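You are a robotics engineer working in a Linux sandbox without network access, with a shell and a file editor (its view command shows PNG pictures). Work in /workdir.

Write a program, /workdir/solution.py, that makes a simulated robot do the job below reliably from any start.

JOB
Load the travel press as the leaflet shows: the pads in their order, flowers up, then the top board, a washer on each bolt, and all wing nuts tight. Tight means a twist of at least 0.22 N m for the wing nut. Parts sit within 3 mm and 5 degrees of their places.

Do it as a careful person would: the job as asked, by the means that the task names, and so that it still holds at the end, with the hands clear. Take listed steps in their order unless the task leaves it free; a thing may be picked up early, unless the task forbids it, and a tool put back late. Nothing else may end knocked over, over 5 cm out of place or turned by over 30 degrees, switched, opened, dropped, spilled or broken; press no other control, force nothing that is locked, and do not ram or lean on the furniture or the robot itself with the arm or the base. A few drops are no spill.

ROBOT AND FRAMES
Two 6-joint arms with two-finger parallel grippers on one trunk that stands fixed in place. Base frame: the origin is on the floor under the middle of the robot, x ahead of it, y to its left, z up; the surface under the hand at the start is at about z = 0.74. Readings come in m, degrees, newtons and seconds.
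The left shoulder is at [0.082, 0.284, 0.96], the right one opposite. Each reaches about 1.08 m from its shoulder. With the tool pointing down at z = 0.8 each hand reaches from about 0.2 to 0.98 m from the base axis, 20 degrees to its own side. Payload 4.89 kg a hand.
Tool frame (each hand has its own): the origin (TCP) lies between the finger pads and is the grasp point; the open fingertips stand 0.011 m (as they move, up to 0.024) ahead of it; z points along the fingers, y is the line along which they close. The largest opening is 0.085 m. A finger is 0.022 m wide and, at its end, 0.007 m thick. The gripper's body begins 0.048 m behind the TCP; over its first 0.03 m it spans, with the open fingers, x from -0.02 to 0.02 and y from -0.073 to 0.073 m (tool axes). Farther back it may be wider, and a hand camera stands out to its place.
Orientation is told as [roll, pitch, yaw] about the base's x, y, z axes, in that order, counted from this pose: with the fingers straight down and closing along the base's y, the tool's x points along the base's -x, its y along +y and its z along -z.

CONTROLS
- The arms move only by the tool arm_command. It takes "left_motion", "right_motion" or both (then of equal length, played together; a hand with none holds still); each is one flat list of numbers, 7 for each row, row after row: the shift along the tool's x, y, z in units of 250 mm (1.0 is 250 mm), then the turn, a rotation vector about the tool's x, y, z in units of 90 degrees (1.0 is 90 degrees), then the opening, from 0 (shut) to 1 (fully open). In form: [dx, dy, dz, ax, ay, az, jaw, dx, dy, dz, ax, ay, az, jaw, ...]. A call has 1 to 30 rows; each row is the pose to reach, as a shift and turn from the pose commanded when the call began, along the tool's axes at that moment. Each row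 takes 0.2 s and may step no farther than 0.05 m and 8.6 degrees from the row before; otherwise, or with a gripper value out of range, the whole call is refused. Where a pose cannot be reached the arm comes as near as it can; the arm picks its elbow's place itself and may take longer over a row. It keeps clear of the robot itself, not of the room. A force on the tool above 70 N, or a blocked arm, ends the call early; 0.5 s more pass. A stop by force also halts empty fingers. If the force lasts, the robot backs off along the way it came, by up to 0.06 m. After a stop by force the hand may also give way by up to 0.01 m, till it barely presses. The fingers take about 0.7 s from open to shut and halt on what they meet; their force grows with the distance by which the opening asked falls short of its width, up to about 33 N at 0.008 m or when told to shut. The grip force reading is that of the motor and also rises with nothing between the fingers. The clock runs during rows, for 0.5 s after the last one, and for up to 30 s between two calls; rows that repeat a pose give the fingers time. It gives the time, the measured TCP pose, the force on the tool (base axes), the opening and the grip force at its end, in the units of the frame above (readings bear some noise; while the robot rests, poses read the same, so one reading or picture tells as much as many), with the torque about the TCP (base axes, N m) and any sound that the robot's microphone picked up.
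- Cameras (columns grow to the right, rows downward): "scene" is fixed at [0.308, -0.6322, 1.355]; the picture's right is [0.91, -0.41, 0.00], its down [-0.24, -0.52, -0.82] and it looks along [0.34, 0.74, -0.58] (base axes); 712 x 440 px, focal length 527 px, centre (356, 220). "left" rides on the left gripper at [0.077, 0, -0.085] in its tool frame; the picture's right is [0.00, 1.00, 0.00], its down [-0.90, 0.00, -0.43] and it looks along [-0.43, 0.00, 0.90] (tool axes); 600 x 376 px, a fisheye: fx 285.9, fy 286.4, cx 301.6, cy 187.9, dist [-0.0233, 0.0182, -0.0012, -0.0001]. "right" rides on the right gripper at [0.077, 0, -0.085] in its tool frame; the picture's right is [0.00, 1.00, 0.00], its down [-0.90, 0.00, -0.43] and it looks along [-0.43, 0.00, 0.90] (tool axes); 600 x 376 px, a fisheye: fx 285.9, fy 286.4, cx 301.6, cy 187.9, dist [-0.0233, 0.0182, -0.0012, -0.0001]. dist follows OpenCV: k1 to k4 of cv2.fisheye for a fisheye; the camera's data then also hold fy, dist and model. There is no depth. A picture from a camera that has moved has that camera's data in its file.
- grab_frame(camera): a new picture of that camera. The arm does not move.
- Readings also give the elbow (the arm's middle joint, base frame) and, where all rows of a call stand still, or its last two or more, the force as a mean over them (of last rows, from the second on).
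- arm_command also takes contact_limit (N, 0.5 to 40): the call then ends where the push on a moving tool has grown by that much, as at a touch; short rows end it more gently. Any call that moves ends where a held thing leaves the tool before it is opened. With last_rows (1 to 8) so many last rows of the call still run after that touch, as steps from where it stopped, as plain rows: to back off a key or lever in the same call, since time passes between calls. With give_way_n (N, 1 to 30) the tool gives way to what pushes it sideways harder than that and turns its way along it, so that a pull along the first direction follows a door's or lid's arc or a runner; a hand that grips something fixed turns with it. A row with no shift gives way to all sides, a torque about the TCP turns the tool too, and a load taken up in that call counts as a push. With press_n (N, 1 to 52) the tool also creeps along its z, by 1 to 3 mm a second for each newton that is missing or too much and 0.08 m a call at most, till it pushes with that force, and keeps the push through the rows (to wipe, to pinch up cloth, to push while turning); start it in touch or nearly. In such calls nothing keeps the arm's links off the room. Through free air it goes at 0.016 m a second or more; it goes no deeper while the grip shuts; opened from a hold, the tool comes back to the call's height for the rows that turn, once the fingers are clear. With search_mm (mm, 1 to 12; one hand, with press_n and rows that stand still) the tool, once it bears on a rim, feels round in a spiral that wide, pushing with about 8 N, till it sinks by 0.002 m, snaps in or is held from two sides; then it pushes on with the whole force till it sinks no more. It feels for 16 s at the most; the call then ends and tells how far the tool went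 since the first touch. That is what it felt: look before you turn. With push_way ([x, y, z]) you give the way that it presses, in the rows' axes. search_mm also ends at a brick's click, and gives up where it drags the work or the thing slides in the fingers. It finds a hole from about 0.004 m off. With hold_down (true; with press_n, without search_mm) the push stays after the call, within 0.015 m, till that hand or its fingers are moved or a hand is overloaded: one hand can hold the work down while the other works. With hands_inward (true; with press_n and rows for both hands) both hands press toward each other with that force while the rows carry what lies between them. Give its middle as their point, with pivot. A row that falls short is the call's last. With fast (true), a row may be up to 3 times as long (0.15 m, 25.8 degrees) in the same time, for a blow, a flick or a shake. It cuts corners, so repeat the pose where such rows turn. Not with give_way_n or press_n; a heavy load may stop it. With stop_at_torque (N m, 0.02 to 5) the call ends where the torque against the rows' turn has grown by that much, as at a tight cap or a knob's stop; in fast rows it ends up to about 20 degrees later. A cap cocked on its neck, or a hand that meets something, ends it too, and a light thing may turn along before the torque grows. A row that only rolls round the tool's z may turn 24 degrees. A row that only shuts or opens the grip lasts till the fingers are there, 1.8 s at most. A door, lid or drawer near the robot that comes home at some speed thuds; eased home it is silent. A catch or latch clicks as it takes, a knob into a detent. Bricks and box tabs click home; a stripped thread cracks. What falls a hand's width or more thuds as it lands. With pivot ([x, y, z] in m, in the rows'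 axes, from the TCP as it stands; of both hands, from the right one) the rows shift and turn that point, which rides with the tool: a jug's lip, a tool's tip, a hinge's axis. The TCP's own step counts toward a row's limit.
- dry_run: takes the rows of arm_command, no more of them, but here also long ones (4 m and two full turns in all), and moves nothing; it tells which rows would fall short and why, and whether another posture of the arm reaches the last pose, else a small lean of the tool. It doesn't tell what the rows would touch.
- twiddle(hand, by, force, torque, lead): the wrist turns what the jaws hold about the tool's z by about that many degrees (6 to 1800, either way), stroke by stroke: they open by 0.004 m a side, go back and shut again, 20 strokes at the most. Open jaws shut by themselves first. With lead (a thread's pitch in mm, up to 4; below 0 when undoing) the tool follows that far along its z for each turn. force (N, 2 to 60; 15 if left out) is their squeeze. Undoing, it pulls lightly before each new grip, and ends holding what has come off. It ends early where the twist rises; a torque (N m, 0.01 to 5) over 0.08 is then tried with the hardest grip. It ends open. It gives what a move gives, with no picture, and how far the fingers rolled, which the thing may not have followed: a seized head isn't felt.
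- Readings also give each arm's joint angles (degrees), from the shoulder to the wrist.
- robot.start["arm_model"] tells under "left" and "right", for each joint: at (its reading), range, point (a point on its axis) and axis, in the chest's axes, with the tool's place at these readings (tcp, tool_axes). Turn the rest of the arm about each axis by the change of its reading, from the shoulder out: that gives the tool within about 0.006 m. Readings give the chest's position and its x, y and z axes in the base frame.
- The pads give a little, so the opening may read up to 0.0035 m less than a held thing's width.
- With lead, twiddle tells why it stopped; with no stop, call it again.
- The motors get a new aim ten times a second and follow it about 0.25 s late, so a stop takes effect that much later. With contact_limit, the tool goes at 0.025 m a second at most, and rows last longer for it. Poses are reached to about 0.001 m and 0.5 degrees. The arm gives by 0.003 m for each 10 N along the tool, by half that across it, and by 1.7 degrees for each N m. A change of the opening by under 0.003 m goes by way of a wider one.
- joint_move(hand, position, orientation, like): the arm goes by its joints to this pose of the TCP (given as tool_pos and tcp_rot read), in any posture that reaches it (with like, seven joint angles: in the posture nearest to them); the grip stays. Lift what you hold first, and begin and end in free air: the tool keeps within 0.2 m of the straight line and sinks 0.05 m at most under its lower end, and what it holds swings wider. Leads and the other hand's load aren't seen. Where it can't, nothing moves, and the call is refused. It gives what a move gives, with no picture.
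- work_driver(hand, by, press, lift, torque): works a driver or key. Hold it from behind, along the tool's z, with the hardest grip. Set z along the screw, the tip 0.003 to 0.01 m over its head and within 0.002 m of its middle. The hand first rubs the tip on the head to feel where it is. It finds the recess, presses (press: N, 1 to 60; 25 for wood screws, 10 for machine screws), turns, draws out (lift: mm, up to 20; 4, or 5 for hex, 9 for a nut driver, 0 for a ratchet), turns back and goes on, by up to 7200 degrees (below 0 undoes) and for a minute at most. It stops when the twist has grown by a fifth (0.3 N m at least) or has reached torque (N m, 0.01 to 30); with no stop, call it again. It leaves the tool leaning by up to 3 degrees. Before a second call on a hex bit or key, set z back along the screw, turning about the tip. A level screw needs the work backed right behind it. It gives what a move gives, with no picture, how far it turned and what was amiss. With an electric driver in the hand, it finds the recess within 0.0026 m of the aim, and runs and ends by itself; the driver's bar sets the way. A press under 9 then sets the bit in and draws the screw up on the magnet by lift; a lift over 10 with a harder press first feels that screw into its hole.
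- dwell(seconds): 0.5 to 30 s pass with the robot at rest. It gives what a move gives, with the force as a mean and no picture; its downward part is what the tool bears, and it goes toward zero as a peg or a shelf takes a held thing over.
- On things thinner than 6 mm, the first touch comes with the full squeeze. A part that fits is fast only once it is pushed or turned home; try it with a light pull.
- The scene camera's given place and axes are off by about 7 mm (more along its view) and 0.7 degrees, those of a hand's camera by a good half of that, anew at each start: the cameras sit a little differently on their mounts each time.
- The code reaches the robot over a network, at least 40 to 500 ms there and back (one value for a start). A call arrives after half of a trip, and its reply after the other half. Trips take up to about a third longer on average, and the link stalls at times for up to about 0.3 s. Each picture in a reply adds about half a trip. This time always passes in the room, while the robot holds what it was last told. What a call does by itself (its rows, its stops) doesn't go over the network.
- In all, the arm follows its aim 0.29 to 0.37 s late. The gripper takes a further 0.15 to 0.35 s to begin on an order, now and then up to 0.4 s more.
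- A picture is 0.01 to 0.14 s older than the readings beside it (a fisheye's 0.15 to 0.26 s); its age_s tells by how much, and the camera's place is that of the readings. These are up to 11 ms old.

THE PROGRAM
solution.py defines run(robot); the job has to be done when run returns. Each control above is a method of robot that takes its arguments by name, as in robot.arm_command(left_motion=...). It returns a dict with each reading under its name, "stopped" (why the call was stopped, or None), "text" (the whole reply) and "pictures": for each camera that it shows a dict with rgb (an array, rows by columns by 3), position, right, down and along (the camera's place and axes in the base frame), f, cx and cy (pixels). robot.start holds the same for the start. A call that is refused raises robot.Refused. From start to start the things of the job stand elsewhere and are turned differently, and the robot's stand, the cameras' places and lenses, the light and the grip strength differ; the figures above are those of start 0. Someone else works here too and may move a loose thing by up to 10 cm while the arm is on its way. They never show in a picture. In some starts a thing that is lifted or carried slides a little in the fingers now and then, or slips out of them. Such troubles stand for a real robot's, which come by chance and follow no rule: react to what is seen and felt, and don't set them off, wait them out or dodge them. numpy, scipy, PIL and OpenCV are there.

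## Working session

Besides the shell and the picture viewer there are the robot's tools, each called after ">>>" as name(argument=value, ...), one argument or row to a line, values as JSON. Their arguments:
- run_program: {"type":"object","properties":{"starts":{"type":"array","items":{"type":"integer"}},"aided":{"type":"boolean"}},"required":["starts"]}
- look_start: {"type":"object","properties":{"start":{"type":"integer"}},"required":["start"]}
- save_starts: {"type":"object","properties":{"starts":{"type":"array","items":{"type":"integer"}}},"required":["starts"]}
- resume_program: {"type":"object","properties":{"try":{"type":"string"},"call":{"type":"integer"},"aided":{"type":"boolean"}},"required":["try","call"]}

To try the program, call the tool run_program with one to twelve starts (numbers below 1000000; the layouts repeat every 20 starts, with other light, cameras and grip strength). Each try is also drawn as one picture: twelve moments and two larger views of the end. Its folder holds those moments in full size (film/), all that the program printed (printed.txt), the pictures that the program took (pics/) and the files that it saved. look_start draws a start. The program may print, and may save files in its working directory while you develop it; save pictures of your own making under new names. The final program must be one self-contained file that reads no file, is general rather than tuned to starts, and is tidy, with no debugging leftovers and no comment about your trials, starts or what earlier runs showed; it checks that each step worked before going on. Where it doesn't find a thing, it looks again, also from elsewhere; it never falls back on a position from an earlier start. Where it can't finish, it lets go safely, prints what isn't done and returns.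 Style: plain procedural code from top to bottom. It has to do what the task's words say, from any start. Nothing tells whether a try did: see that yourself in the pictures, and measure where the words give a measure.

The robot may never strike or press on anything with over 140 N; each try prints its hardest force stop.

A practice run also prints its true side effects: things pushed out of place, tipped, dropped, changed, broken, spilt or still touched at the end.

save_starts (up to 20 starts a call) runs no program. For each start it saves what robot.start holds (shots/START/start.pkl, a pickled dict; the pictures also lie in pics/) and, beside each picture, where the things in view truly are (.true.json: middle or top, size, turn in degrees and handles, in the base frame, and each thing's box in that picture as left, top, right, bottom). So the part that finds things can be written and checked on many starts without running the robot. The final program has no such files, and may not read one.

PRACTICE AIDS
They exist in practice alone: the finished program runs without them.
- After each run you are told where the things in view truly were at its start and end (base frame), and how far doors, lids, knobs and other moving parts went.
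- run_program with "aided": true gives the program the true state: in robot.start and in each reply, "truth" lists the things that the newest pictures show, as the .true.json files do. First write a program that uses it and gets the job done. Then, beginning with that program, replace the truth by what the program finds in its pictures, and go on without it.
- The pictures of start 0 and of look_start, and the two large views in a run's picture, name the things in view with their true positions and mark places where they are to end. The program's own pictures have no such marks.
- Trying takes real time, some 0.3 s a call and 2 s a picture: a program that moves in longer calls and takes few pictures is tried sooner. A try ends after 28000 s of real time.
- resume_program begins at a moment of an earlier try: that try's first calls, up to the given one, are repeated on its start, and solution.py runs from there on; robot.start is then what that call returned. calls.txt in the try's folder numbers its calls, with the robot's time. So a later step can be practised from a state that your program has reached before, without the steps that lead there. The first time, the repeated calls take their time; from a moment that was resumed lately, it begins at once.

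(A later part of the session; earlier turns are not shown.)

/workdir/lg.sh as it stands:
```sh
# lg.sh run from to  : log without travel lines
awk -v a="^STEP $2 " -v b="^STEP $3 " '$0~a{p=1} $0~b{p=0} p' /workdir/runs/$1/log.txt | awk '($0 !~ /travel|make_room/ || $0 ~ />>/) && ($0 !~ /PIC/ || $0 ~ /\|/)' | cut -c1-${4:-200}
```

>>> run_program(
  starts=[0,1,3,4,5,9,12,13,15,17,18,19],
  aided=true,
)

```text
start 0: the program crashed; ended at 249 s after 133 calls; force stops 0; side effects: none; picture: runs/015_start0/film.png
truly, at the start (base frame, m): green blotting pad middle [0.727, 0.3, 0.775], turned -87.0 degrees; yellow blotting pad middle [0.57, 0.455, 0.775], turned -94.0 degrees; pink blotting pad middle [0.727, 0.455, 0.775], turned -88.0 degrees; blue blotting pad middle [0.57, 0.3, 0.775], turned -92.0 degrees; white blotting pad middle [0.727, -0.215, 0.775], turned -86.0 degrees; travel press top middle [0.72, -0.055, 0.765], turned -90.0 degrees; washer middle [0.598, -0.02, 0.758], turned -90.0 degrees; washer middle [0.598, -0.086, 0.758], turned -90.0 degrees; washer middle [0.598, -0.152, 0.758], turned -90.0 degrees; washer middle [0.598, -0.218, 0.758], turned -90.0 degrees; wing nut middle [0.519, 0.16, 0.759], turned 35.0 degrees; wing nut middle [0.667, -0.298, 0.759], turned 136.0 degrees; wing nut middle [0.483, -0.082, 0.75], turned -114.0 degrees; wing nut middle [0.503, 0.031, 0.759], turned -100.0 degrees; travel press work board middle [0.652, 0.12, 0.756], turned -90.0 degrees; travel press base middle [0.652, 0.12, 0.777], turned -90.0 degrees
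truly, at the end (base frame, m): green blotting pad middle [0.727, 0.3, 0.775], turned -87.0 degrees; yellow blotting pad middle [0.57, 0.455, 0.775], turned -94.0 degrees; pink blotting pad middle [0.727, 0.455, 0.775], turned -88.0 degrees; blue blotting pad middle [0.57, 0.3, 0.775], turned -92.0 degrees; white blotting pad middle [0.727, -0.215, 0.775], turned -86.0 degrees; travel press top middle [0.72, -0.055, 0.765], turned -90.0 degrees; washer middle [0.598, -0.02, 0.758], turned -90.0 degrees; washer middle [0.598, -0.086, 0.758], turned -90.0 degrees; washer middle [0.598, -0.152, 0.758], turned -90.0 degrees; washer middle [0.598, -0.218, 0.758], turned -90.0 degrees; wing nut middle [0.519, 0.16, 0.759], turned 35.0 degrees; wing nut middle [0.667, -0.298, 0.759], turned 136.0 degrees; wing nut middle [0.483, -0.082, 0.75], turned -114.0 degrees; wing nut middle [0.503, 0.031, 0.759], turned -100.0 degrees; travel press base middle [0.652, 0.12, 0.777], turned -90.0 degrees; travel press work board middle [0.652, 0.12, 0.756], turned -90.0 degrees
survey - not in sight: pink
survey - not in sight: pink
Traceback (most recent call last):
  File "solution.py", line 1505, in run
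    reason = attempt(*step)
  File "solution.py", line 1574, in attempt
    return _attempt(step, *a, **k)
  File "solution.py", line 1482, in attempt
    step(*arguments)
    ~~~~^^^^^^^^^^^^
  File "solution.py", line 1557, in w
    t = time.process_time(); r = f(*a, **k)
                                 ~^^^^^^^^^
  File "solution.py", line 923, in survey
    note_metal(wide)
    ~~~~~~~~~~^^^^^^
  File "solution.py", line 892, in note_metal
    roundness, middle = see_washer(near[:1], spot)
                        ~~~~~~~~~~^^^^^^^^^^^^^^^^
  File "solution.py", line 716, in see_washer
    score, pose = max((match_shape(views, washer_edges, [np.eye(3)], flat([*about[:2], 0], height + WASHER_THICK / 2)[0],
                  ~~~^^^^^^^^^^^^^^^^^^^^^^^^^^^^^^^^^^^^^^^^^^^^^^^^^^^^^^^^^^^^^^^^^^^^^^^^^^^^^^^^^^^^^^^^^^^^^^^^^^^^
  File "solution.py", line 716, in <genexpr>
    score, pose = max((match_shape(views, washer_edges, [np.eye(3)], flat([*about[:2], 0], height + WASHER_THICK / 2)[0],
                       ~~~~~~~~~~~^^^^^^^^^^^^^^^^^^^^^^^^^^^^^^^^^^^^^^^^^^^^^^^^^^^^^^^^^^^^^^^^^^^^^^^^^^^^^^^^^^^^^^^
  File "solution.py", line 670, in match_shape
    scores[:, np.abs(points - about).max(axis=-1) > half] = -1
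                     ^^^^^^
UnboundLocalError: cannot access local variable 'points' where it is not associated with a value

start 1: the program ran to its end; ended at 626 s after 343 calls; force stops 0; side effects: none; picture: runs/015_start1/film.png
truly, at the start (base frame, m): green blotting pad middle [0.677, 0.3, 0.775], turned -87.0 degrees; yellow blotting pad middle [0.52, 0.455, 0.775], turned -94.0 degrees; pink blotting pad middle [0.677, 0.455, 0.775], turned -88.0 degrees; blue blotting pad middle [0.52, 0.3, 0.775], turned -92.0 degrees; white blotting pad middle [0.677, -0.215, 0.775], turned -86.0 degrees; travel press top middle [0.67, -0.055, 0.765], turned -90.0 degrees; washer middle [0.548, -0.02, 0.758], turned -90.0 degrees; washer middle [0.548, -0.086, 0.758], turned -90.0 degrees; washer middle [0.548, -0.152, 0.758], turned -90.0 degrees; washer middle [0.548, -0.218, 0.758], turned -90.0 degrees; wing nut middle [0.406, -0.214, 0.75], turned -68.0 degrees; wing nut middle [0.49, -0.198, 0.759], turned -39.0 degrees; wing nut middle [0.443, 0.09, 0.759], turned -22.0 degrees; wing nut middle [0.574, -0.28, 0.759], turned 83.0 degrees; travel press base middle [0.602, 0.12, 0.777], turned -90.0 degrees; travel press work board middle [0.602, 0.12, 0.756], turned -90.0 degrees
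truly, at the end (base frame, m): green blotting pad middle [0.602, 0.122, 0.766], turned -90.0 degrees; yellow blotting pad middle [0.602, 0.122, 0.77], turned -90.0 degrees; pink blotting pad middle [0.6, 0.12, 0.774], turned -90.0 degrees; blue blotting pad middle [0.616, 0.123, 0.796], turned -91.0 degrees; white blotting pad middle [0.603, 0.122, 0.797], turned -82.0 degrees; travel press top middle [0.67, -0.055, 0.765], turned -90.0 degrees; washer middle [0.548, -0.02, 0.758], turned -90.0 degrees; washer middle [0.548, -0.086, 0.758], turned -90.0 degrees; washer middle [0.548, -0.152, 0.758], turned -90.0 degrees; washer middle [0.548, -0.218, 0.758], turned -90.0 degrees; wing nut middle [0.406, -0.214, 0.75], turned -68.0 degrees; wing nut middle [0.49, -0.198, 0.759], turned -39.0 degrees; wing nut middle [0.443, 0.09, 0.759], turned -22.0 degrees; wing nut middle [0.574, -0.28, 0.759], turned 83.0 degrees
lay_pad blue - the fingers missed the part
pad off blue [-0.0044 -0.0035  0.2199] 0.4722222222222222
lay_pad white - it met a bolt
lay_pad white - it is not in sight
lay_pad white - it is not in sight
Not done (it is not in sight): the white pad, the top board, washer 1, washer 2, washer 3, washer 4, nut 1, nut 2, nut 3, nut 4, tightening nut 1, tightening nut 2, tightening nut 3, tightening nut 4

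start 3: the program ran to its end; ended at 608 s after 356 calls; force stops 0; side effects: none; picture: runs/015_start3/film.png
truly, at the start (base frame, m): green blotting pad middle [0.677, 0.2, 0.775], turned -87.0 degrees; yellow blotting pad middle [0.52, 0.355, 0.775], turned -94.0 degrees; pink blotting pad middle [0.677, 0.355, 0.775], turned -88.0 degrees; blue blotting pad middle [0.52, 0.2, 0.775], turned -92.0 degrees; white blotting pad middle [0.677, -0.315, 0.775], turned -86.0 degrees; travel press top middle [0.67, -0.155, 0.765], turned -90.0 degrees; washer middle [0.548, -0.12, 0.758], turned -90.0 degrees; washer middle [0.548, -0.186, 0.758], turned -90.0 degrees; washer middle [0.548, -0.252, 0.758], turned -90.0 degrees; washer middle [0.548, -0.318, 0.758], turned -90.0 degrees; wing nut middle [0.617, -0.248, 0.759], turned -176.0 degrees; wing nut middle [0.478, -0.32, 0.759], turned -113.0 degrees; wing nut middle [0.542, -0.072, 0.759], turned 0.0 degrees; wing nut middle [0.477, -0.073, 0.759], turned -120.0 degrees; travel press base middle [0.602, 0.02, 0.777], turned -90.0 degrees; travel press work board middle [0.602, 0.02, 0.756], turned -90.0 degrees
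truly, at the end (base frame, m): green blotting pad middle [0.602, 0.022, 0.766], turned -90.0 degrees; yellow blotting pad middle [0.602, 0.022, 0.77], turned -90.0 degrees; pink blotting pad middle [0.602, 0.022, 0.774], turned -90.0 degrees; blue blotting pad middle [0.67, -0.149, 0.783], turned -90.0 degrees; white blotting pad middle [0.67, -0.149, 0.787], turned -90.0 degrees; travel press top middle [0.67, -0.155, 0.765], turned -90.0 degrees; washer middle [0.548, -0.12, 0.758], turned -90.0 degrees; washer middle [0.548, -0.186, 0.758], turned -90.0 degrees; washer middle [0.548, -0.252, 0.758], turned -90.0 degrees; washer middle [0.548, -0.318, 0.758], turned -90.0 degrees; wing nut middle [0.617, -0.248, 0.759], turned -176.0 degrees; wing nut middle [0.478, -0.32, 0.759], turned -113.0 degrees; wing nut middle [0.542, -0.072, 0.759], turned 0.0 degrees; wing nut middle [0.477, -0.073, 0.759], turned -120.0 degrees
pad off blue [ 0.0015 -0.0018 -0.1198] 0.3472222222222222
pad off white [ 0.0021 -0.0008 -0.1014] 0.3472222222222222
lay_top - it is not in sight
lay_top - it is not in sight
lay_top - it is not in sight
Not done (it is not in sight): the top board, washer 1, washer 2, washer 3, washer 4, nut 1, nut 2, nut 3, nut 4, tightening nut 1, tightening nut 2, tightening nut 3, tightening nut 4

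start 4: the program ran to its end; ended at 392 s after 191 calls; force stops 0; side effects: none; picture: runs/015_start4/film.png
truly, at the start (base frame, m): green blotting pad middle [0.677, 0.35, 0.775], turned -87.0 degrees; yellow blotting pad middle [0.52, 0.505, 0.775], turned -94.0 degrees; pink blotting pad middle [0.677, 0.505, 0.775], turned -88.0 degrees; blue blotting pad middle [0.52, 0.35, 0.775], turned -92.0 degrees; white blotting pad middle [0.677, -0.165, 0.775], turned -86.0 degrees; travel press top middle [0.67, -0.005, 0.765], turned -90.0 degrees; washer middle [0.548, 0.03, 0.758], turned -90.0 degrees; washer middle [0.548, -0.036, 0.758], turned -90.0 degrees; washer middle [0.548, -0.102, 0.758], turned -90.0 degrees; washer middle [0.548, -0.168, 0.758], turned -90.0 degrees; wing nut middle [0.431, -0.061, 0.75], turned -63.0 degrees; wing nut middle [0.413, 0.09, 0.75], turned 105.0 degrees; wing nut middle [0.496, 0.049, 0.759], turned 115.0 degrees; wing nut middle [0.489, -0.028, 0.759], turned 132.0 degrees; travel press work board middle [0.602, 0.17, 0.756], turned -90.0 degrees; travel press base middle [0.602, 0.17, 0.777], turned -90.0 degrees
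truly, at the end (base frame, m): green blotting pad middle [0.602, 0.172, 0.766], turned -89.0 degrees; yellow blotting pad middle [0.602, 0.168, 0.77], turned -90.0 degrees; pink blotting pad middle [0.602, 0.168, 0.774], turned -91.0 degrees; blue blotting pad middle [0.52, 0.35, 0.775], turned -92.0 degrees; white blotting pad middle [0.677, -0.165, 0.775], turned -86.0 degrees; travel press top middle [0.67, -0.005, 0.765], turned -90.0 degrees; washer middle [0.548, 0.03, 0.758], turned -90.0 degrees; washer middle [0.548, -0.036, 0.758], turned -90.0 degrees; washer middle [0.548, -0.102, 0.758], turned -90.0 degrees; washer middle [0.548, -0.168, 0.758], turned -90.0 degrees; wing nut middle [0.431, -0.061, 0.75], turned -63.0 degrees; wing nut middle [0.413, 0.09, 0.75], turned 105.0 degrees; wing nut middle [0.496, 0.049, 0.759], turned 115.0 degrees; wing nut middle [0.489, -0.028, 0.759], turned 132.0 degrees; travel press work board middle [0.602, 0.17, 0.756], turned -90.0 degrees; travel press base middle [0.602, 0.17, 0.777], turned -90.0 degrees
lay_pad blue - the fingers missed the part
lay_pad blue - the fingers missed the part
lay_pad blue - the fingers missed the part
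Not done (the fingers missed the part): the blue pad, the white pad, the top board, washer 1, washer 2, washer 3, washer 4, nut 1, nut 2, nut 3, nut 4, tightening nut 1, tightening nut 2, tightening nut 3, tightening nut 4

start 5: the program ran to its end; ended at 374 s after 212 calls; force stops 0; side effects: none; picture: runs/015_start5/film.png
truly, at the start (base frame, m): green blotting pad middle [0.577, 0.2, 0.775], turned -87.0 degrees; yellow blotting pad middle [0.42, 0.355, 0.775], turned -94.0 degrees; pink blotting pad middle [0.577, 0.355, 0.775], turned -88.0 degrees; blue blotting pad middle [0.42, 0.2, 0.775], turned -92.0 degrees; white blotting pad middle [0.577, -0.315, 0.775], turned -86.0 degrees; travel press top middle [0.57, -0.155, 0.765], turned -90.0 degrees; washer middle [0.448, -0.12, 0.758], turned -90.0 degrees; washer middle [0.448, -0.186, 0.758], turned -90.0 degrees; washer middle [0.448, -0.252, 0.758], turned -90.0 degrees; washer middle [0.448, -0.318, 0.758], turned -90.0 degrees; wing nut middle [0.4, -0.399, 0.759], turned 20.0 degrees; wing nut middle [0.372, -0.259, 0.759], turned -103.0 degrees; wing nut middle [0.619, -0.417, 0.75], turned 164.0 degrees; wing nut middle [0.312, 0.01, 0.75], turned -97.0 degrees; travel press work board middle [0.502, 0.02, 0.756], turned -90.0 degrees; travel press base middle [0.502, 0.02, 0.777], turned -90.0 degrees
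truly, at the end (base frame, m): green blotting pad middle [0.502, 0.022, 0.766], turned -90.0 degrees; yellow blotting pad middle [0.502, 0.023, 0.77], turned -90.0 degrees; pink blotting pad middle [0.502, 0.021, 0.774], turned -90.0 degrees; blue blotting pad middle [0.5, -0.114, 0.761], turned -91.0 degrees; white blotting pad middle [0.577, -0.315, 0.775], turned -86.0 degrees; travel press top middle [0.57, -0.155, 0.765], turned -90.0 degrees; washer middle [0.448, -0.186, 0.758], turned -90.0 degrees; washer middle [0.448, -0.252, 0.758], turned -90.0 degrees; washer middle [0.448, -0.318, 0.758], turned -90.0 degrees; wing nut middle [0.4, -0.399, 0.759], turned 20.0 degrees; wing nut middle [0.372, -0.259, 0.759], turned -103.0 degrees; wing nut middle [0.619, -0.417, 0.75], turned 164.0 degrees; wing nut middle [0.312, 0.01, 0.75], turned -97.0 degrees
lay_pad blue - the press does not look as it should
lay_pad blue - no hand finds room to take it
lay_pad blue - no hand finds room to take it
Not done (no hand finds room to take it): the blue pad, the white pad, the top board, washer 1, washer 2, washer 3, washer 4, nut 1, nut 2, nut 3, nut 4, tightening nut 1, tightening nut 2, tightening nut 3, tightening nut 4

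start 9: the program ran to its end; ended at 1431 s after 723 calls; force stops 0; side effects: none; picture: runs/015_start9/film.png
truly, at the start (base frame, m): green blotting pad middle [0.627, 0.3, 0.775], turned -87.0 degrees; yellow blotting pad middle [0.47, 0.455, 0.775], turned -94.0 degrees; pink blotting pad middle [0.627, 0.455, 0.775], turned -88.0 degrees; blue blotting pad middle [0.47, 0.3, 0.775], turned -92.0 degrees; white blotting pad middle [0.627, -0.215, 0.775], turned -86.0 degrees; travel press top middle [0.62, -0.055, 0.765], turned -90.0 degrees; washer middle [0.498, -0.02, 0.758], turned -90.0 degrees; washer middle [0.498, -0.086, 0.758], turned -90.0 degrees; washer middle [0.498, -0.152, 0.758], turned -90.0 degrees; washer middle [0.498, -0.218, 0.758], turned -90.0 degrees; wing nut middle [0.441, 0.207, 0.759], turned -72.0 degrees; wing nut middle [0.639, -0.319, 0.747], turned -39.0 degrees; wing nut middle [0.442, -0.189, 0.759], turned -49.0 degrees; wing nut middle [0.443, -0.316, 0.75], turned 3.0 degrees; flower t-shirt middle [0.894, -0.359, 0.772], its own corners (two of the hem, then the upper outer ends) [[0.973, -0.355, 0.741], [0.901, -0.363, 0.741], [0.845, -0.261, 0.741], [0.949, -0.436, 0.741]], the middle of its top edge [0.81, -0.336, 0.745], 21% lying open; travel press work board middle [0.552, 0.12, 0.756], turned -90.0 degrees
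truly, at the end (base frame, m): green blotting pad middle [0.554, 0.122, 0.765], turned -92.0 degrees; yellow blotting pad middle [0.553, 0.122, 0.769], turned -92.0 degrees; pink blotting pad middle [0.553, 0.122, 0.773], turned -92.0 degrees; blue blotting pad middle [0.554, 0.12, 0.777], turned -92.0 degrees; travel press top middle [0.554, 0.121, 0.799], turned -92.0 degrees; washer middle [0.61, 0.172, 0.792], turned -89.0 degrees; washer middle [0.502, 0.177, 0.792], turned -92.0 degrees; washer middle [0.605, 0.064, 0.795], turned -100.0 degrees; washer middle [0.497, 0.069, 0.795], turned -98.0 degrees; wing nut middle [0.61, 0.172, 0.804], turned -98.0 degrees; wing nut middle [0.497, 0.069, 0.808], turned 3.0 degrees; wing nut middle [0.502, 0.177, 0.803], turned -153.0 degrees; wing nut middle [0.605, 0.064, 0.808], turned -1.0 degrees
tighten_nut (1, -1) - no hand finds room to take it
tighten_nut (1, -1) - no hand finds room to take it
tighten_nut (1, -1) - no hand finds room to take it
Not done (no hand finds room to take it): tightening nut 3, tightening nut 4

start 12: the program ran to its end; ended at 1377 s after 834 calls; force stops 0; side effects: none; picture: runs/015_start12/film.png
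truly, at the start (base frame, m): green blotting pad middle [0.577, 0.3, 0.775], turned -87.0 degrees; yellow blotting pad middle [0.42, 0.455, 0.775], turned -94.0 degrees; pink blotting pad middle [0.577, 0.455, 0.775], turned -88.0 degrees; blue blotting pad middle [0.42, 0.3, 0.775], turned -92.0 degrees; white blotting pad middle [0.577, -0.215, 0.775], turned -86.0 degrees; travel press top middle [0.57, -0.055, 0.765], turned -90.0 degrees; washer middle [0.448, -0.02, 0.758], turned -90.0 degrees; washer middle [0.448, -0.086, 0.758], turned -90.0 degrees; washer middle [0.448, -0.152, 0.758], turned -90.0 degrees; washer middle [0.448, -0.218, 0.758], turned -90.0 degrees; wing nut middle [0.344, 0.022, 0.759], turned 158.0 degrees; wing nut middle [0.343, 0.107, 0.759], turned -109.0 degrees; wing nut middle [0.534, -0.325, 0.747], turned -3.0 degrees; wing nut middle [0.502, -0.238, 0.759], turned -110.0 degrees; travel press work board middle [0.502, 0.12, 0.756], turned -90.0 degrees; travel press base middle [0.502, 0.12, 0.777], turned -90.0 degrees
truly, at the end (base frame, m): green blotting pad middle [0.499, 0.118, 0.766], turned -95.0 degrees; yellow blotting pad middle [0.5, 0.119, 0.77], turned -95.0 degrees; pink blotting pad middle [0.499, 0.117, 0.774], turned -95.0 degrees; blue blotting pad middle [0.499, 0.117, 0.778], turned -95.0 degrees; travel press top middle [0.499, 0.119, 0.8], turned -93.0 degrees; washer middle [0.555, 0.17, 0.795], turned -96.0 degrees; washer middle [0.448, 0.175, 0.795], turned -96.0 degrees; washer middle [0.551, 0.063, 0.795], turned -93.0 degrees; washer middle [0.442, 0.067, 0.795], turned -120.0 degrees; wing nut middle [0.447, 0.176, 0.808], turned 14.0 degrees; wing nut middle [0.555, 0.17, 0.808], turned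 -174.0 degrees; wing nut middle [0.549, 0.062, 0.83], turned -97.0 degrees; wing nut middle [0.55, 0.062, 0.813], turned 86.0 degrees
lay_top - the fingers missed the part
start_nut (1, -1) - it does not go over the bolt
start_nut (1, -1) - the part slipped out of the fingers
start_nut (1, -1) - it does not go over the bolt
Not done (it does not go over the bolt): nut 3, nut 4, tightening nut 1, tightening nut 2, tightening nut 3, tightening nut 4

start 13: the program ran to its end; ended at 286 s after 131 calls; force stops 0; side effects: none; picture: runs/015_start13/film.png
truly, at the start (base frame, m): green blotting pad middle [0.62, 0.267, 0.775], turned -42.0 degrees; yellow blotting pad middle [0.4, 0.265, 0.775], turned -49.0 degrees; pink blotting pad middle [0.511, 0.376, 0.775], turned -43.0 degrees; blue blotting pad middle [0.509, 0.156, 0.775], turned -47.0 degrees; white blotting pad middle [0.984, -0.098, 0.775], turned -41.0 degrees; travel press top middle [0.866, 0.011, 0.765], turned -45.0 degrees; washer middle [0.755, -0.051, 0.758], turned -45.0 degrees; washer middle [0.802, -0.098, 0.758], turned -45.0 degrees; washer middle [0.849, -0.144, 0.758], turned -45.0 degrees; washer middle [0.895, -0.191, 0.758], turned -45.0 degrees; wing nut middle [0.895, -0.303, 0.759], turned -52.0 degrees; wing nut middle [1.012, -0.212, 0.75], turned 45.0 degrees; wing nut middle [0.74, -0.213, 0.747], turned -71.0 degrees; wing nut middle [0.931, -0.228, 0.759], turned 144.0 degrees; travel press leaflet middle [0.83, 0.385, 0.873], turned -37.0 degrees; travel press work board middle [0.694, 0.086, 0.756], turned -45.0 degrees
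truly, at the end (base frame, m): green blotting pad middle [0.696, 0.086, 0.766], turned 135.0 degrees; yellow blotting pad middle [0.6, -0.009, 0.751], turned -45.0 degrees; pink blotting pad middle [0.511, 0.376, 0.775], turned -43.0 degrees; blue blotting pad middle [0.502, 0.144, 0.775], turned -54.0 degrees; white blotting pad middle [0.984, -0.098, 0.775], turned -41.0 degrees; travel press top middle [0.866, 0.011, 0.765], turned -45.0 degrees; washer middle [0.755, -0.051, 0.758], turned -45.0 degrees; washer middle [0.802, -0.098, 0.758], turned -45.0 degrees; washer middle [0.849, -0.144, 0.758], turned -45.0 degrees; washer middle [0.895, -0.191, 0.758], turned -45.0 degrees; wing nut middle [0.895, -0.303, 0.759], turned -52.0 degrees; wing nut middle [1.012, -0.212, 0.75], turned 45.0 degrees; wing nut middle [0.74, -0.213, 0.747], turned -71.0 degrees; wing nut middle [0.931, -0.228, 0.759], turned 144.0 degrees; travel press leaflet middle [0.83, 0.385, 0.873], turned -37.0 degrees
lay_pad yellow - no camera gets near enough
lay_pad yellow - no hand finds room to take it
lay_pad yellow - no hand finds room to take it
Not done (no hand finds room to take it): the yellow pad, the pink pad, the blue pad, the white pad, the top board, washer 1, washer 2, washer 3, washer 4, nut 1, nut 2, nut 3, nut 4, tightening nut 1, tightening nut 2, tightening nut 3, tightening nut 4

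start 15: the program ran to its end; ended at 663 s after 453 calls; force stops 0; side effects: none; picture: runs/015_start15/film.png
truly, at the start (base frame, m): green blotting pad middle [0.577, 0.3, 0.775], turned -87.0 degrees; yellow blotting pad middle [0.42, 0.455, 0.775], turned -94.0 degrees; pink blotting pad middle [0.577, 0.455, 0.775], turned -88.0 degrees; blue blotting pad middle [0.42, 0.3, 0.775], turned -92.0 degrees; white blotting pad middle [0.577, -0.215, 0.775], turned -86.0 degrees; travel press top middle [0.57, -0.055, 0.765], turned -90.0 degrees; washer middle [0.448, -0.02, 0.758], turned -90.0 degrees; washer middle [0.448, -0.086, 0.758], turned -90.0 degrees; washer middle [0.448, -0.152, 0.758], turned -90.0 degrees; washer middle [0.448, -0.218, 0.758], turned -90.0 degrees; wing nut middle [0.332, -0.117, 0.75], turned 106.0 degrees; wing nut middle [0.311, 0.158, 0.75], turned 111.0 degrees; wing nut middle [0.677, -0.009, 0.75], turned 80.0 degrees; wing nut middle [0.382, 0.04, 0.759], turned 22.0 degrees; travel press base middle [0.502, 0.12, 0.777], turned -90.0 degrees; travel press leaflet middle [0.812, 0.258, 0.873], turned -91.0 degrees
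truly, at the end (base frame, m): green blotting pad middle [0.502, 0.122, 0.766], turned -90.0 degrees; yellow blotting pad middle [0.502, 0.122, 0.77], turned -91.0 degrees; pink blotting pad middle [0.502, 0.122, 0.774], turned -90.0 degrees; blue blotting pad middle [0.502, 0.118, 0.778], turned -90.0 degrees; travel press top middle [0.502, 0.121, 0.799], turned -90.0 degrees; washer middle [0.448, 0.175, 0.794], turned -88.0 degrees; washer middle [0.556, 0.066, 0.794], turned -92.0 degrees; washer middle [0.448, -0.139, 0.755], turned -90.0 degrees; washer middle [0.556, 0.175, 0.794], turned -89.0 degrees; wing nut middle [0.332, -0.117, 0.75], turned 106.0 degrees; wing nut middle [0.311, 0.158, 0.75], turned 111.0 degrees; wing nut middle [0.677, -0.009, 0.75], turned 80.0 degrees; wing nut middle [0.382, 0.04, 0.759], turned 22.0 degrees
lay_washer (-1, 1) - no more washers are in sight
lay_washer (-1, -1) - the part slipped out of the fingers
lay_washer (-1, -1) - no more washers are in sight
lay_washer (-1, -1) - no more washers are in sight
Not done (no more washers are in sight): washer 4, nut 1, nut 2, nut 3, nut 4, tightening nut 1, tightening nut 2, tightening nut 3, tightening nut 4

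start 17: the program ran to its end; ended at 165 s after 77 calls; force stops 0; side effects: none; picture: runs/015_start17/film.png
truly, at the start (base frame, m): green blotting pad middle [0.627, 0.3, 0.775], turned -87.0 degrees; yellow blotting pad middle [0.47, 0.455, 0.775], turned -94.0 degrees; pink blotting pad middle [0.627, 0.455, 0.775], turned -88.0 degrees; blue blotting pad middle [0.47, 0.3, 0.775], turned -92.0 degrees; white blotting pad middle [0.627, -0.215, 0.775], turned -86.0 degrees; travel press top middle [0.62, -0.055, 0.765], turned -90.0 degrees; washer middle [0.498, -0.02, 0.758], turned -90.0 degrees; washer middle [0.498, -0.086, 0.758], turned -90.0 degrees; washer middle [0.498, -0.152, 0.758], turned -90.0 degrees; washer middle [0.498, -0.218, 0.758], turned -90.0 degrees; wing nut middle [0.358, -0.184, 0.75], turned 102.0 degrees; wing nut middle [0.483, -0.316, 0.751], turned -107.0 degrees; wing nut middle [0.434, -0.152, 0.759], turned -5.0 degrees; wing nut middle [0.553, -0.175, 0.759], turned -82.0 degrees; travel press leaflet middle [0.865, 0.229, 0.873], turned -94.0 degrees; travel press work board middle [0.552, 0.12, 0.756], turned -90.0 degrees
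truly, at the end (base frame, m): green blotting pad middle [0.627, 0.3, 0.775], turned -87.0 degrees; yellow blotting pad middle [0.47, 0.455, 0.775], turned -94.0 degrees; pink blotting pad middle [0.627, 0.456, 0.775], turned -88.0 degrees; blue blotting pad middle [0.47, 0.3, 0.775], turned -92.0 degrees; white blotting pad middle [0.627, -0.215, 0.775], turned -86.0 degrees; travel press top middle [0.62, -0.055, 0.765], turned -90.0 degrees; washer middle [0.498, -0.02, 0.758], turned -90.0 degrees; washer middle [0.498, -0.086, 0.758], turned -90.0 degrees; washer middle [0.498, -0.152, 0.758], turned -90.0 degrees; washer middle [0.498, -0.218, 0.758], turned -90.0 degrees; wing nut middle [0.358, -0.184, 0.75], turned 102.0 degrees; wing nut middle [0.483, -0.316, 0.751], turned -106.0 degrees; wing nut middle [0.434, -0.152, 0.759], turned -5.0 degrees; wing nut middle [0.553, -0.175, 0.759], turned -82.0 degrees
lay_pad green - the fingers met something beside it
lay_pad green - the fingers met something beside it
lay_pad green - the fingers met something beside it
Not done (the fingers met something beside it): the green pad, the yellow pad, the pink pad, the blue pad, the white pad, the top board, washer 1, washer 2, washer 3, washer 4, nut 1, nut 2, nut 3, nut 4, tightening nut 1, tightening nut 2, tightening nut 3, tightening nut 4

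start 18: the program ran to its end; ended at 1456 s after 762 calls; force stops 0; side effects: none; picture: runs/015_start18/film.png
truly, at the start (base frame, m): green blotting pad middle [0.577, 0.15, 0.775], turned -87.0 degrees; yellow blotting pad middle [0.42, 0.305, 0.775], turned -94.0 degrees; pink blotting pad middle [0.577, 0.305, 0.775], turned -88.0 degrees; blue blotting pad middle [0.42, 0.15, 0.775], turned -92.0 degrees; white blotting pad middle [0.577, -0.365, 0.775], turned -86.0 degrees; travel press top middle [0.57, -0.205, 0.765], turned -90.0 degrees; washer middle [0.448, -0.17, 0.758], turned -90.0 degrees; washer middle [0.448, -0.236, 0.758], turned -90.0 degrees; washer middle [0.448, -0.302, 0.758], turned -90.0 degrees; washer middle [0.448, -0.368, 0.758], turned -90.0 degrees; wing nut middle [0.309, -0.343, 0.75], turned 76.0 degrees; wing nut middle [0.399, 0.005, 0.759], turned 136.0 degrees; wing nut middle [0.325, -0.149, 0.75], turned -8.0 degrees; wing nut middle [0.5, -0.463, 0.752], turned -81.0 degrees; travel press leaflet middle [0.781, 0.006, 0.873], turned -90.0 degrees; travel press work board middle [0.502, -0.03, 0.756], turned -90.0 degrees
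truly, at the end (base frame, m): green blotting pad middle [0.5, -0.025, 0.766], turned -92.0 degrees; yellow blotting pad middle [0.5, -0.026, 0.77], turned -92.0 degrees; pink blotting pad middle [0.5, -0.028, 0.774], turned -92.0 degrees; blue blotting pad middle [0.5, -0.028, 0.778], turned -92.0 degrees; travel press top middle [0.501, -0.027, 0.8], turned -92.0 degrees; washer middle [0.556, 0.025, 0.795], turned -93.0 degrees; washer middle [0.444, -0.078, 0.795], turned -92.0 degrees; washer middle [0.449, 0.03, 0.795], turned -88.0 degrees; washer middle [0.552, -0.083, 0.795], turned -91.0 degrees; wing nut middle [0.552, -0.082, 0.808], turned -10.0 degrees; wing nut middle [0.448, 0.03, 0.808], turned 4.0 degrees; wing nut middle [0.556, 0.026, 0.808], turned 177.0 degrees; wing nut middle [0.444, -0.078, 0.808], turned 177.0 degrees; flower t-shirt middle [0.844, -0.509, 0.772], its own corners (two of the hem, then the upper outer ends) [[0.923, -0.505, 0.741], [0.851, -0.513, 0.741], [0.795, -0.41, 0.741], [0.899, -0.586, 0.741]], the middle of its top edge [0.76, -0.486, 0.745], 21% lying open
start_nut (-1, -1) - the fingers missed the part
tighten_nut (1, 1) - no hand finds room to take it
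tighten_nut (1, 1) - no hand finds room to take it
tighten_nut (1, 1) - no hand finds room to take it
Not done (no hand finds room to take it): tightening nut 1, tightening nut 2, tightening nut 3, tightening nut 4

start 19: the program ran to its end; ended at 1134 s after 585 calls; force stops 0; side effects: none; picture: runs/015_start19/film.png
truly, at the start (base frame, m): green blotting pad middle [0.677, 0.35, 0.775], turned -87.0 degrees; yellow blotting pad middle [0.52, 0.505, 0.775], turned -94.0 degrees; pink blotting pad middle [0.677, 0.505, 0.775], turned -88.0 degrees; blue blotting pad middle [0.52, 0.35, 0.775], turned -92.0 degrees; white blotting pad middle [0.677, -0.165, 0.775], turned -86.0 degrees; travel press top middle [0.67, -0.005, 0.765], turned -90.0 degrees; washer middle [0.548, 0.03, 0.758], turned -90.0 degrees; washer middle [0.548, -0.036, 0.758], turned -90.0 degrees; washer middle [0.548, -0.102, 0.758], turned -90.0 degrees; washer middle [0.548, -0.168, 0.758], turned -90.0 degrees; wing nut middle [0.417, -0.145, 0.75], turned 8.0 degrees; wing nut middle [0.456, -0.268, 0.75], turned 98.0 degrees; wing nut middle [0.671, -0.267, 0.75], turned 174.0 degrees; wing nut middle [0.593, -0.199, 0.759], turned 120.0 degrees; travel press work board middle [0.602, 0.17, 0.756], turned -90.0 degrees; travel press base middle [0.602, 0.17, 0.777], turned -90.0 degrees
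truly, at the end (base frame, m): green blotting pad middle [0.611, 0.183, 0.766], turned -78.0 degrees; yellow blotting pad middle [0.611, 0.182, 0.77], turned -77.0 degrees; pink blotting pad middle [0.611, 0.181, 0.774], turned -78.0 degrees; blue blotting pad middle [0.61, 0.182, 0.778], turned -79.0 degrees; travel press top middle [0.61, 0.182, 0.799], turned -79.0 degrees; washer middle [0.673, 0.139, 0.794], turned -70.0 degrees; washer middle [0.567, 0.118, 0.794], turned -77.0 degrees; washer middle [0.653, 0.244, 0.794], turned -77.0 degrees; washer middle [0.547, 0.223, 0.794], turned -79.0 degrees; wing nut middle [0.653, 0.244, 0.813], turned 54.0 degrees; wing nut middle [0.456, -0.268, 0.75], turned 98.0 degrees; wing nut middle [0.701, 0.192, 0.755], turned 177.0 degrees; wing nut middle [0.555, 0.263, 0.755], turned 80.0 degrees; travel press work board middle [0.602, 0.17, 0.756], turned -90.0 degrees; travel press base middle [0.611, 0.181, 0.777], turned -79.0 degrees
start_nut (1, 1) - the part slipped out of the fingers
start_nut (1, 1) - it does not go over the bolt
start_nut (1, 1) - it does not go over the bolt
Not done (it does not go over the bolt): nut 1, nut 2, nut 3, nut 4, tightening nut 1, tightening nut 2, tightening nut 3, tightening nut 4
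```

```bash
cd /workdir; sh lg.sh 015_start17 2 3 220 | head -30; echo; sh lg.sh 015_start4 5 6 230 | head -50
```

```text
STEP 2 lay_pad ('green',) call 44
   = locate_sheet [[0.627, 0.3, 3.0083], 0.028]  1.9s
   = choose_hold {'hand': 'left', 'side': -90, 'roll': -1, 'turn': 0, 'slope': 45, 'tilt': 21, 'offset': 0.01, 'depth': 0.016, 'swing': 0}  0.1s
51 113.3 lay_pad/sink l [632.6,373.0,793.3] [-44.9,-0.2,2.9] [-0.6,-0.2,1.4] T -0.02 o 30.4 0.1 >> TOUCH | pink[627,455,781]-88,9 wing[483,-316,751]-106,3
PRINT lay_pad green - the fingers met something beside it
52 115.4 let_go l [632.3,371.9,883.0] [-45.0,-0.1,3.0] [0.6,-0.7,0.0] T 0.0 o 30.4 0.0  | pink[627,456,775]-88,0
53 116.7 let_go r [543.3,-10.7,887.5] [0.1,15.1,-75.1] [0.0,0.2,0.1] T 0.04 o 85.0 0.1  
   = locate_sheet [[0.627, 0.2997, 2.9406], 0.028]  2.0s
   = choose_hold {'hand': 'left', 'side': -90, 'roll': -1, 'turn': 0, 'slope': 45, 'tilt': 21, 'offset': 0.01, 'depth': 0.016, 'swing': 0}  0.1s
60 131.1 lay_pad/sink l [632.5,372.5,792.7] [-44.7,0.1,3.0] [-0.2,-0.5,1.6] T 0.01 o 30.2 0.0 >> TOUCH | pink[627,455,780]-88,8
PRINT lay_pad green - the fingers met something beside it
61 133.2 let_go l [632.8,374.1,885.3] [-44.8,0.1,3.0] [-0.5,-0.8,0.6] T -0.01 o 30.2 0.0  
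62 134.4 let_go r [543.3,-10.6,887.5] [0.1,15.1,-75.1] [-0.8,1.5,0.4] T -0.01 o 85.0 0.2  
   = locate_sheet [[0.6269, 0.3002, 2.9227], 0.028]  2.2s
   = choose_hold {'hand': 'left', 'side': -90, 'roll': -1, 'turn': 0, 'slope': 45, 'tilt': 21, 'offset': 0.01, 'depth': 0.016, 'swing': 0}  0.1s
69 149.0 lay_pad/sink l [633.7,373.1,792.8] [-44.8,-0.2,2.7] [-0.1,-0.5,1.2] T -0.03 o 29.6 0.0 >> TOUCH | pink[627,456,780]-88,7
PRINT lay_pad green - the fingers met something beside it
70 151.1 let_go l [633.2,372.7,884.6] [-44.9,-0.2,2.7] [0.0,0.5,-0.5] T -0.01 o 30.0 0.0  
71 152.3 let_go r [543.2,-10.7,887.5] [0.1,15.1,-75.1] [0.7,-0.9,-0.1] T 0.0 o 85.0 0.1  
PRINT Not done (the fingers met something beside it): the green pad, the yellow pad, the pink pad, the blue pad, the white pad, the top board, washer 1, washer 2, washer 3, washer 4, nut 1, nut 2, nut 3, nut 4, tightenin
72 153.8  r [543.2,-10.7,887.5] [0.1,15.1,-75.1] [-0.5,-0.3,0.3] T -0.01 o 85.0 0.0  

STEP 5 lay_pad ('blue',) call 139
140 DRY lay_pad/locate_sheet/look_near/look/allowed left hand would fall short: row 6, 7, 8, 9, 10 (row 6: the arm would meet the other arm; short by 0.03 m and 3.0 degrees; no clear posture reaches the last pose from here; it doe
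   = locate_sheet [[0.5202, 0.3499, -2.0056], 0.028]  1.9s
   = choose_hold {'hand': 'right', 'side': 0, 'roll': 1, 'turn': 0, 'slope': 45, 'tilt': 21, 'offset': 0, 'depth': 0.016, 'swing': 0}  0.1s
148 310.1 lay_pad/travel r [448.8,303.9,888.7] [42.2,-3.7,-88.3] [-1.1,-0.8,0.3] T -0.01 o 30.6 0.1 >> right hand out of reach, approached as far as the arm can: row 21 (row 21: the arm would meet the other arm; s 
149 311.4 lay_pad/sink r [448.6,303.8,886.6] [42.3,-3.6,-88.2] [-0.2,-0.1,-0.5] T 0.02 o 30.6 0.1 >> right hand out of reach, approached as far as the arm can: row 2 (row 2: the arm would meet the other arm; sho 
150 312.4 lay_pad r [448.6,303.8,886.6] [42.3,-3.6,-88.2] [1.0,0.5,0.4] T 0.01 o 30.6 0.0 >> right hand out of reach, approached as far as the arm can: row 1 (row 1: the arm would meet the other arm; sho 
151 314.1 lay_pad r [448.6,303.8,886.6] [42.3,-3.6,-88.2] [0.9,-0.2,0.6] T -0.02 o 21.6 0.1 >> right hand out of reach, approached as far as the arm can: row 1 (row 1: the arm would meet the other arm; sho 
152 315.7 lay_pad/grasp r [448.6,303.8,886.6] [42.3,-3.6,-88.2] [0.6,-0.2,-0.5] T -0.01 o 0.3 28.3  
153 317.6 lay_pad/grasp/release r [448.6,303.8,886.6] [42.3,-3.6,-88.2] [-0.8,-0.3,-0.6] T 0.01 o 9.8 0.0  
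PRINT lay_pad blue - the fingers missed the part
154 318.7 let_go l [399.7,620.6,998.8] [-0.1,0.0,-0.1] [-0.2,-0.5,0.2] T -0.02 o 85.3 0.0  
155 319.7 let_go r [448.6,303.8,886.6] [42.3,-3.6,-88.2] [-0.3,-0.3,0.7] T 0.0 o 9.8 0.1  
   = locate_sheet [[0.5201, 0.3501, -1.9984], 0.028]  1.9s
   = choose_hold {'hand': 'right', 'side': 0, 'roll': 1, 'turn': 0, 'slope': 45, 'tilt': 21, 'offset': 0, 'depth': 0.016, 'swing': 0}  0.1s
163 341.0 lay_pad/travel r [446.8,303.6,890.5] [42.4,-3.5,-88.1] [0.4,0.1,0.9] T 0.02 o 29.9 0.1 >> right hand out of reach, approached as far as the arm can: row 21 (row 21: the arm would meet the other arm; s 
164 342.0 lay_pad/sink r [447.3,303.4,890.2] [42.4,-3.5,-88.0] [-0.2,-0.5,-1.1] T 0.0 o 29.9 0.1 >> right hand out of reach, approached as far as the arm can: row 1 (row 1: the arm would meet the other arm; sho 
165 343.1 lay_pad r [447.3,303.4,890.2] [42.4,-3.5,-88.0] [-0.5,0.3,0.0] T -0.01 o 29.9 0.0 >> right hand out of reach, approached as far as the arm can: row 1 (row 1: the arm would meet the other arm; sho 
166 344.8 lay_pad r [447.3,303.4,890.3] [42.4,-3.5,-88.0] [-1.0,0.7,-0.1] T 0.04 o 22.0 0.1 >> right hand out of reach, approached as far as the arm can: row 1 (row 1: the arm would meet the other arm; sho 
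167 346.4 lay_pad/grasp r [447.3,303.4,890.3] [42.4,-3.5,-88.0] [0.4,0.2,0.6] T 0.0 o 0.0 27.8  
168 347.9 lay_pad/grasp/release r [447.3,303.4,890.3] [42.4,-3.5,-88.0] [-0.6,-1.1,-0.7] T 0.01 o 9.9 0.1  
PRINT lay_pad blue - the fingers missed the part
169 348.9 let_go l [399.8,620.2,998.3] [0.1,-0.1,-0.1] [0.8,1.0,-0.2] T -0.01 o 85.3 0.1  
170 350.0 let_go r [447.3,303.4,890.3] [42.4,-3.5,-88.0] [0.4,-0.6,0.0] T 0.01 o 9.9 0.0  
   = locate_sheet [[0.5201, 0.35, -1.9635], 0.028]  1.9s
   = choose_hold {'hand': 'right', 'side': 0, 'roll': 1, 'turn': 0, 'slope': 45, 'tilt': 21, 'offset': 0, 'depth': 0.016, 'swing': 0}  0.1s
178 371.0 lay_pad/travel r [445.8,303.6,892.0] [42.3,-3.4,-88.2] [0.2,0.0,1.1] T 0.02 o 30.2 0.1 >> right hand out of reach, approached as far as the arm can: row 20 (row 20: the arm would meet the other arm; s 
179 372.3 lay_pad/sink r [446.4,303.5,891.1] [42.4,-3.4,-88.2] [-0.4,1.0,0.5] T -0.03 o 30.2 0.1 >> right hand out of reach, approached as far as the arm can: row 2 (row 2: the arm would meet the other arm; sho 
180 373.4 lay_pad r [446.4,303.5,891.1] [42.4,-3.4,-88.2] [0.1,-0.1,0.2] T 0.02 o 30.2 0.0 >> right hand out of reach, approached as far as the arm can: row 1 (row 1: the arm would meet the other arm; sho 
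181 375.0 lay_pad r [446.3,303.5,891.1] [42.4,-3.4,-88.2] [-0.7,0.0,-0.5] T 0.0 o 22.1 0.0 >> right hand out of reach, approached as far as the arm can: row 1 (row 1: the arm would meet the other arm; sho 
182 376.5 lay_pad/grasp r [446.4,303.5,891.1] [42.4,-3.4,-88.2] [-0.4,-0.2,0.0] T 0.01 o 0.4 28.4  
183 377.7 lay_pad/grasp/release r [446.3,303.5,891.2] [42.4,-3.4,-88.2] [0.5,0.9,-0.9] T 0.01 o 9.8 0.0  
PRINT lay_pad blue - the fingers missed the part
184 378.8 let_go l [399.7,620.0,1000.1] [-0.1,0.1,0.0] [-0.5,-0.2,0.2] T 0.0 o 85.3 0.1  
185 379.8 let_go r [446.3,303.5,891.1] [42.4,-3.4,-88.2] [0.7,0.1,0.0] T 0.0 o 9.8 0.0  
PRINT Not done (the fingers missed the part): the blue pad, the white pad, the top board, washer 1, washer 2, washer 3, washer 4, nut 1, nut 2, nut 3, nut 4, tightening nut 1, tightening nut 2, tightening nut 3, tightening nut 4
186 381.1  r [446.3,303.5,891.2] [42.4,-3.4,-88.2] [0.5,0.1,-0.9] T -0.02 o 9.8 0.1  
```

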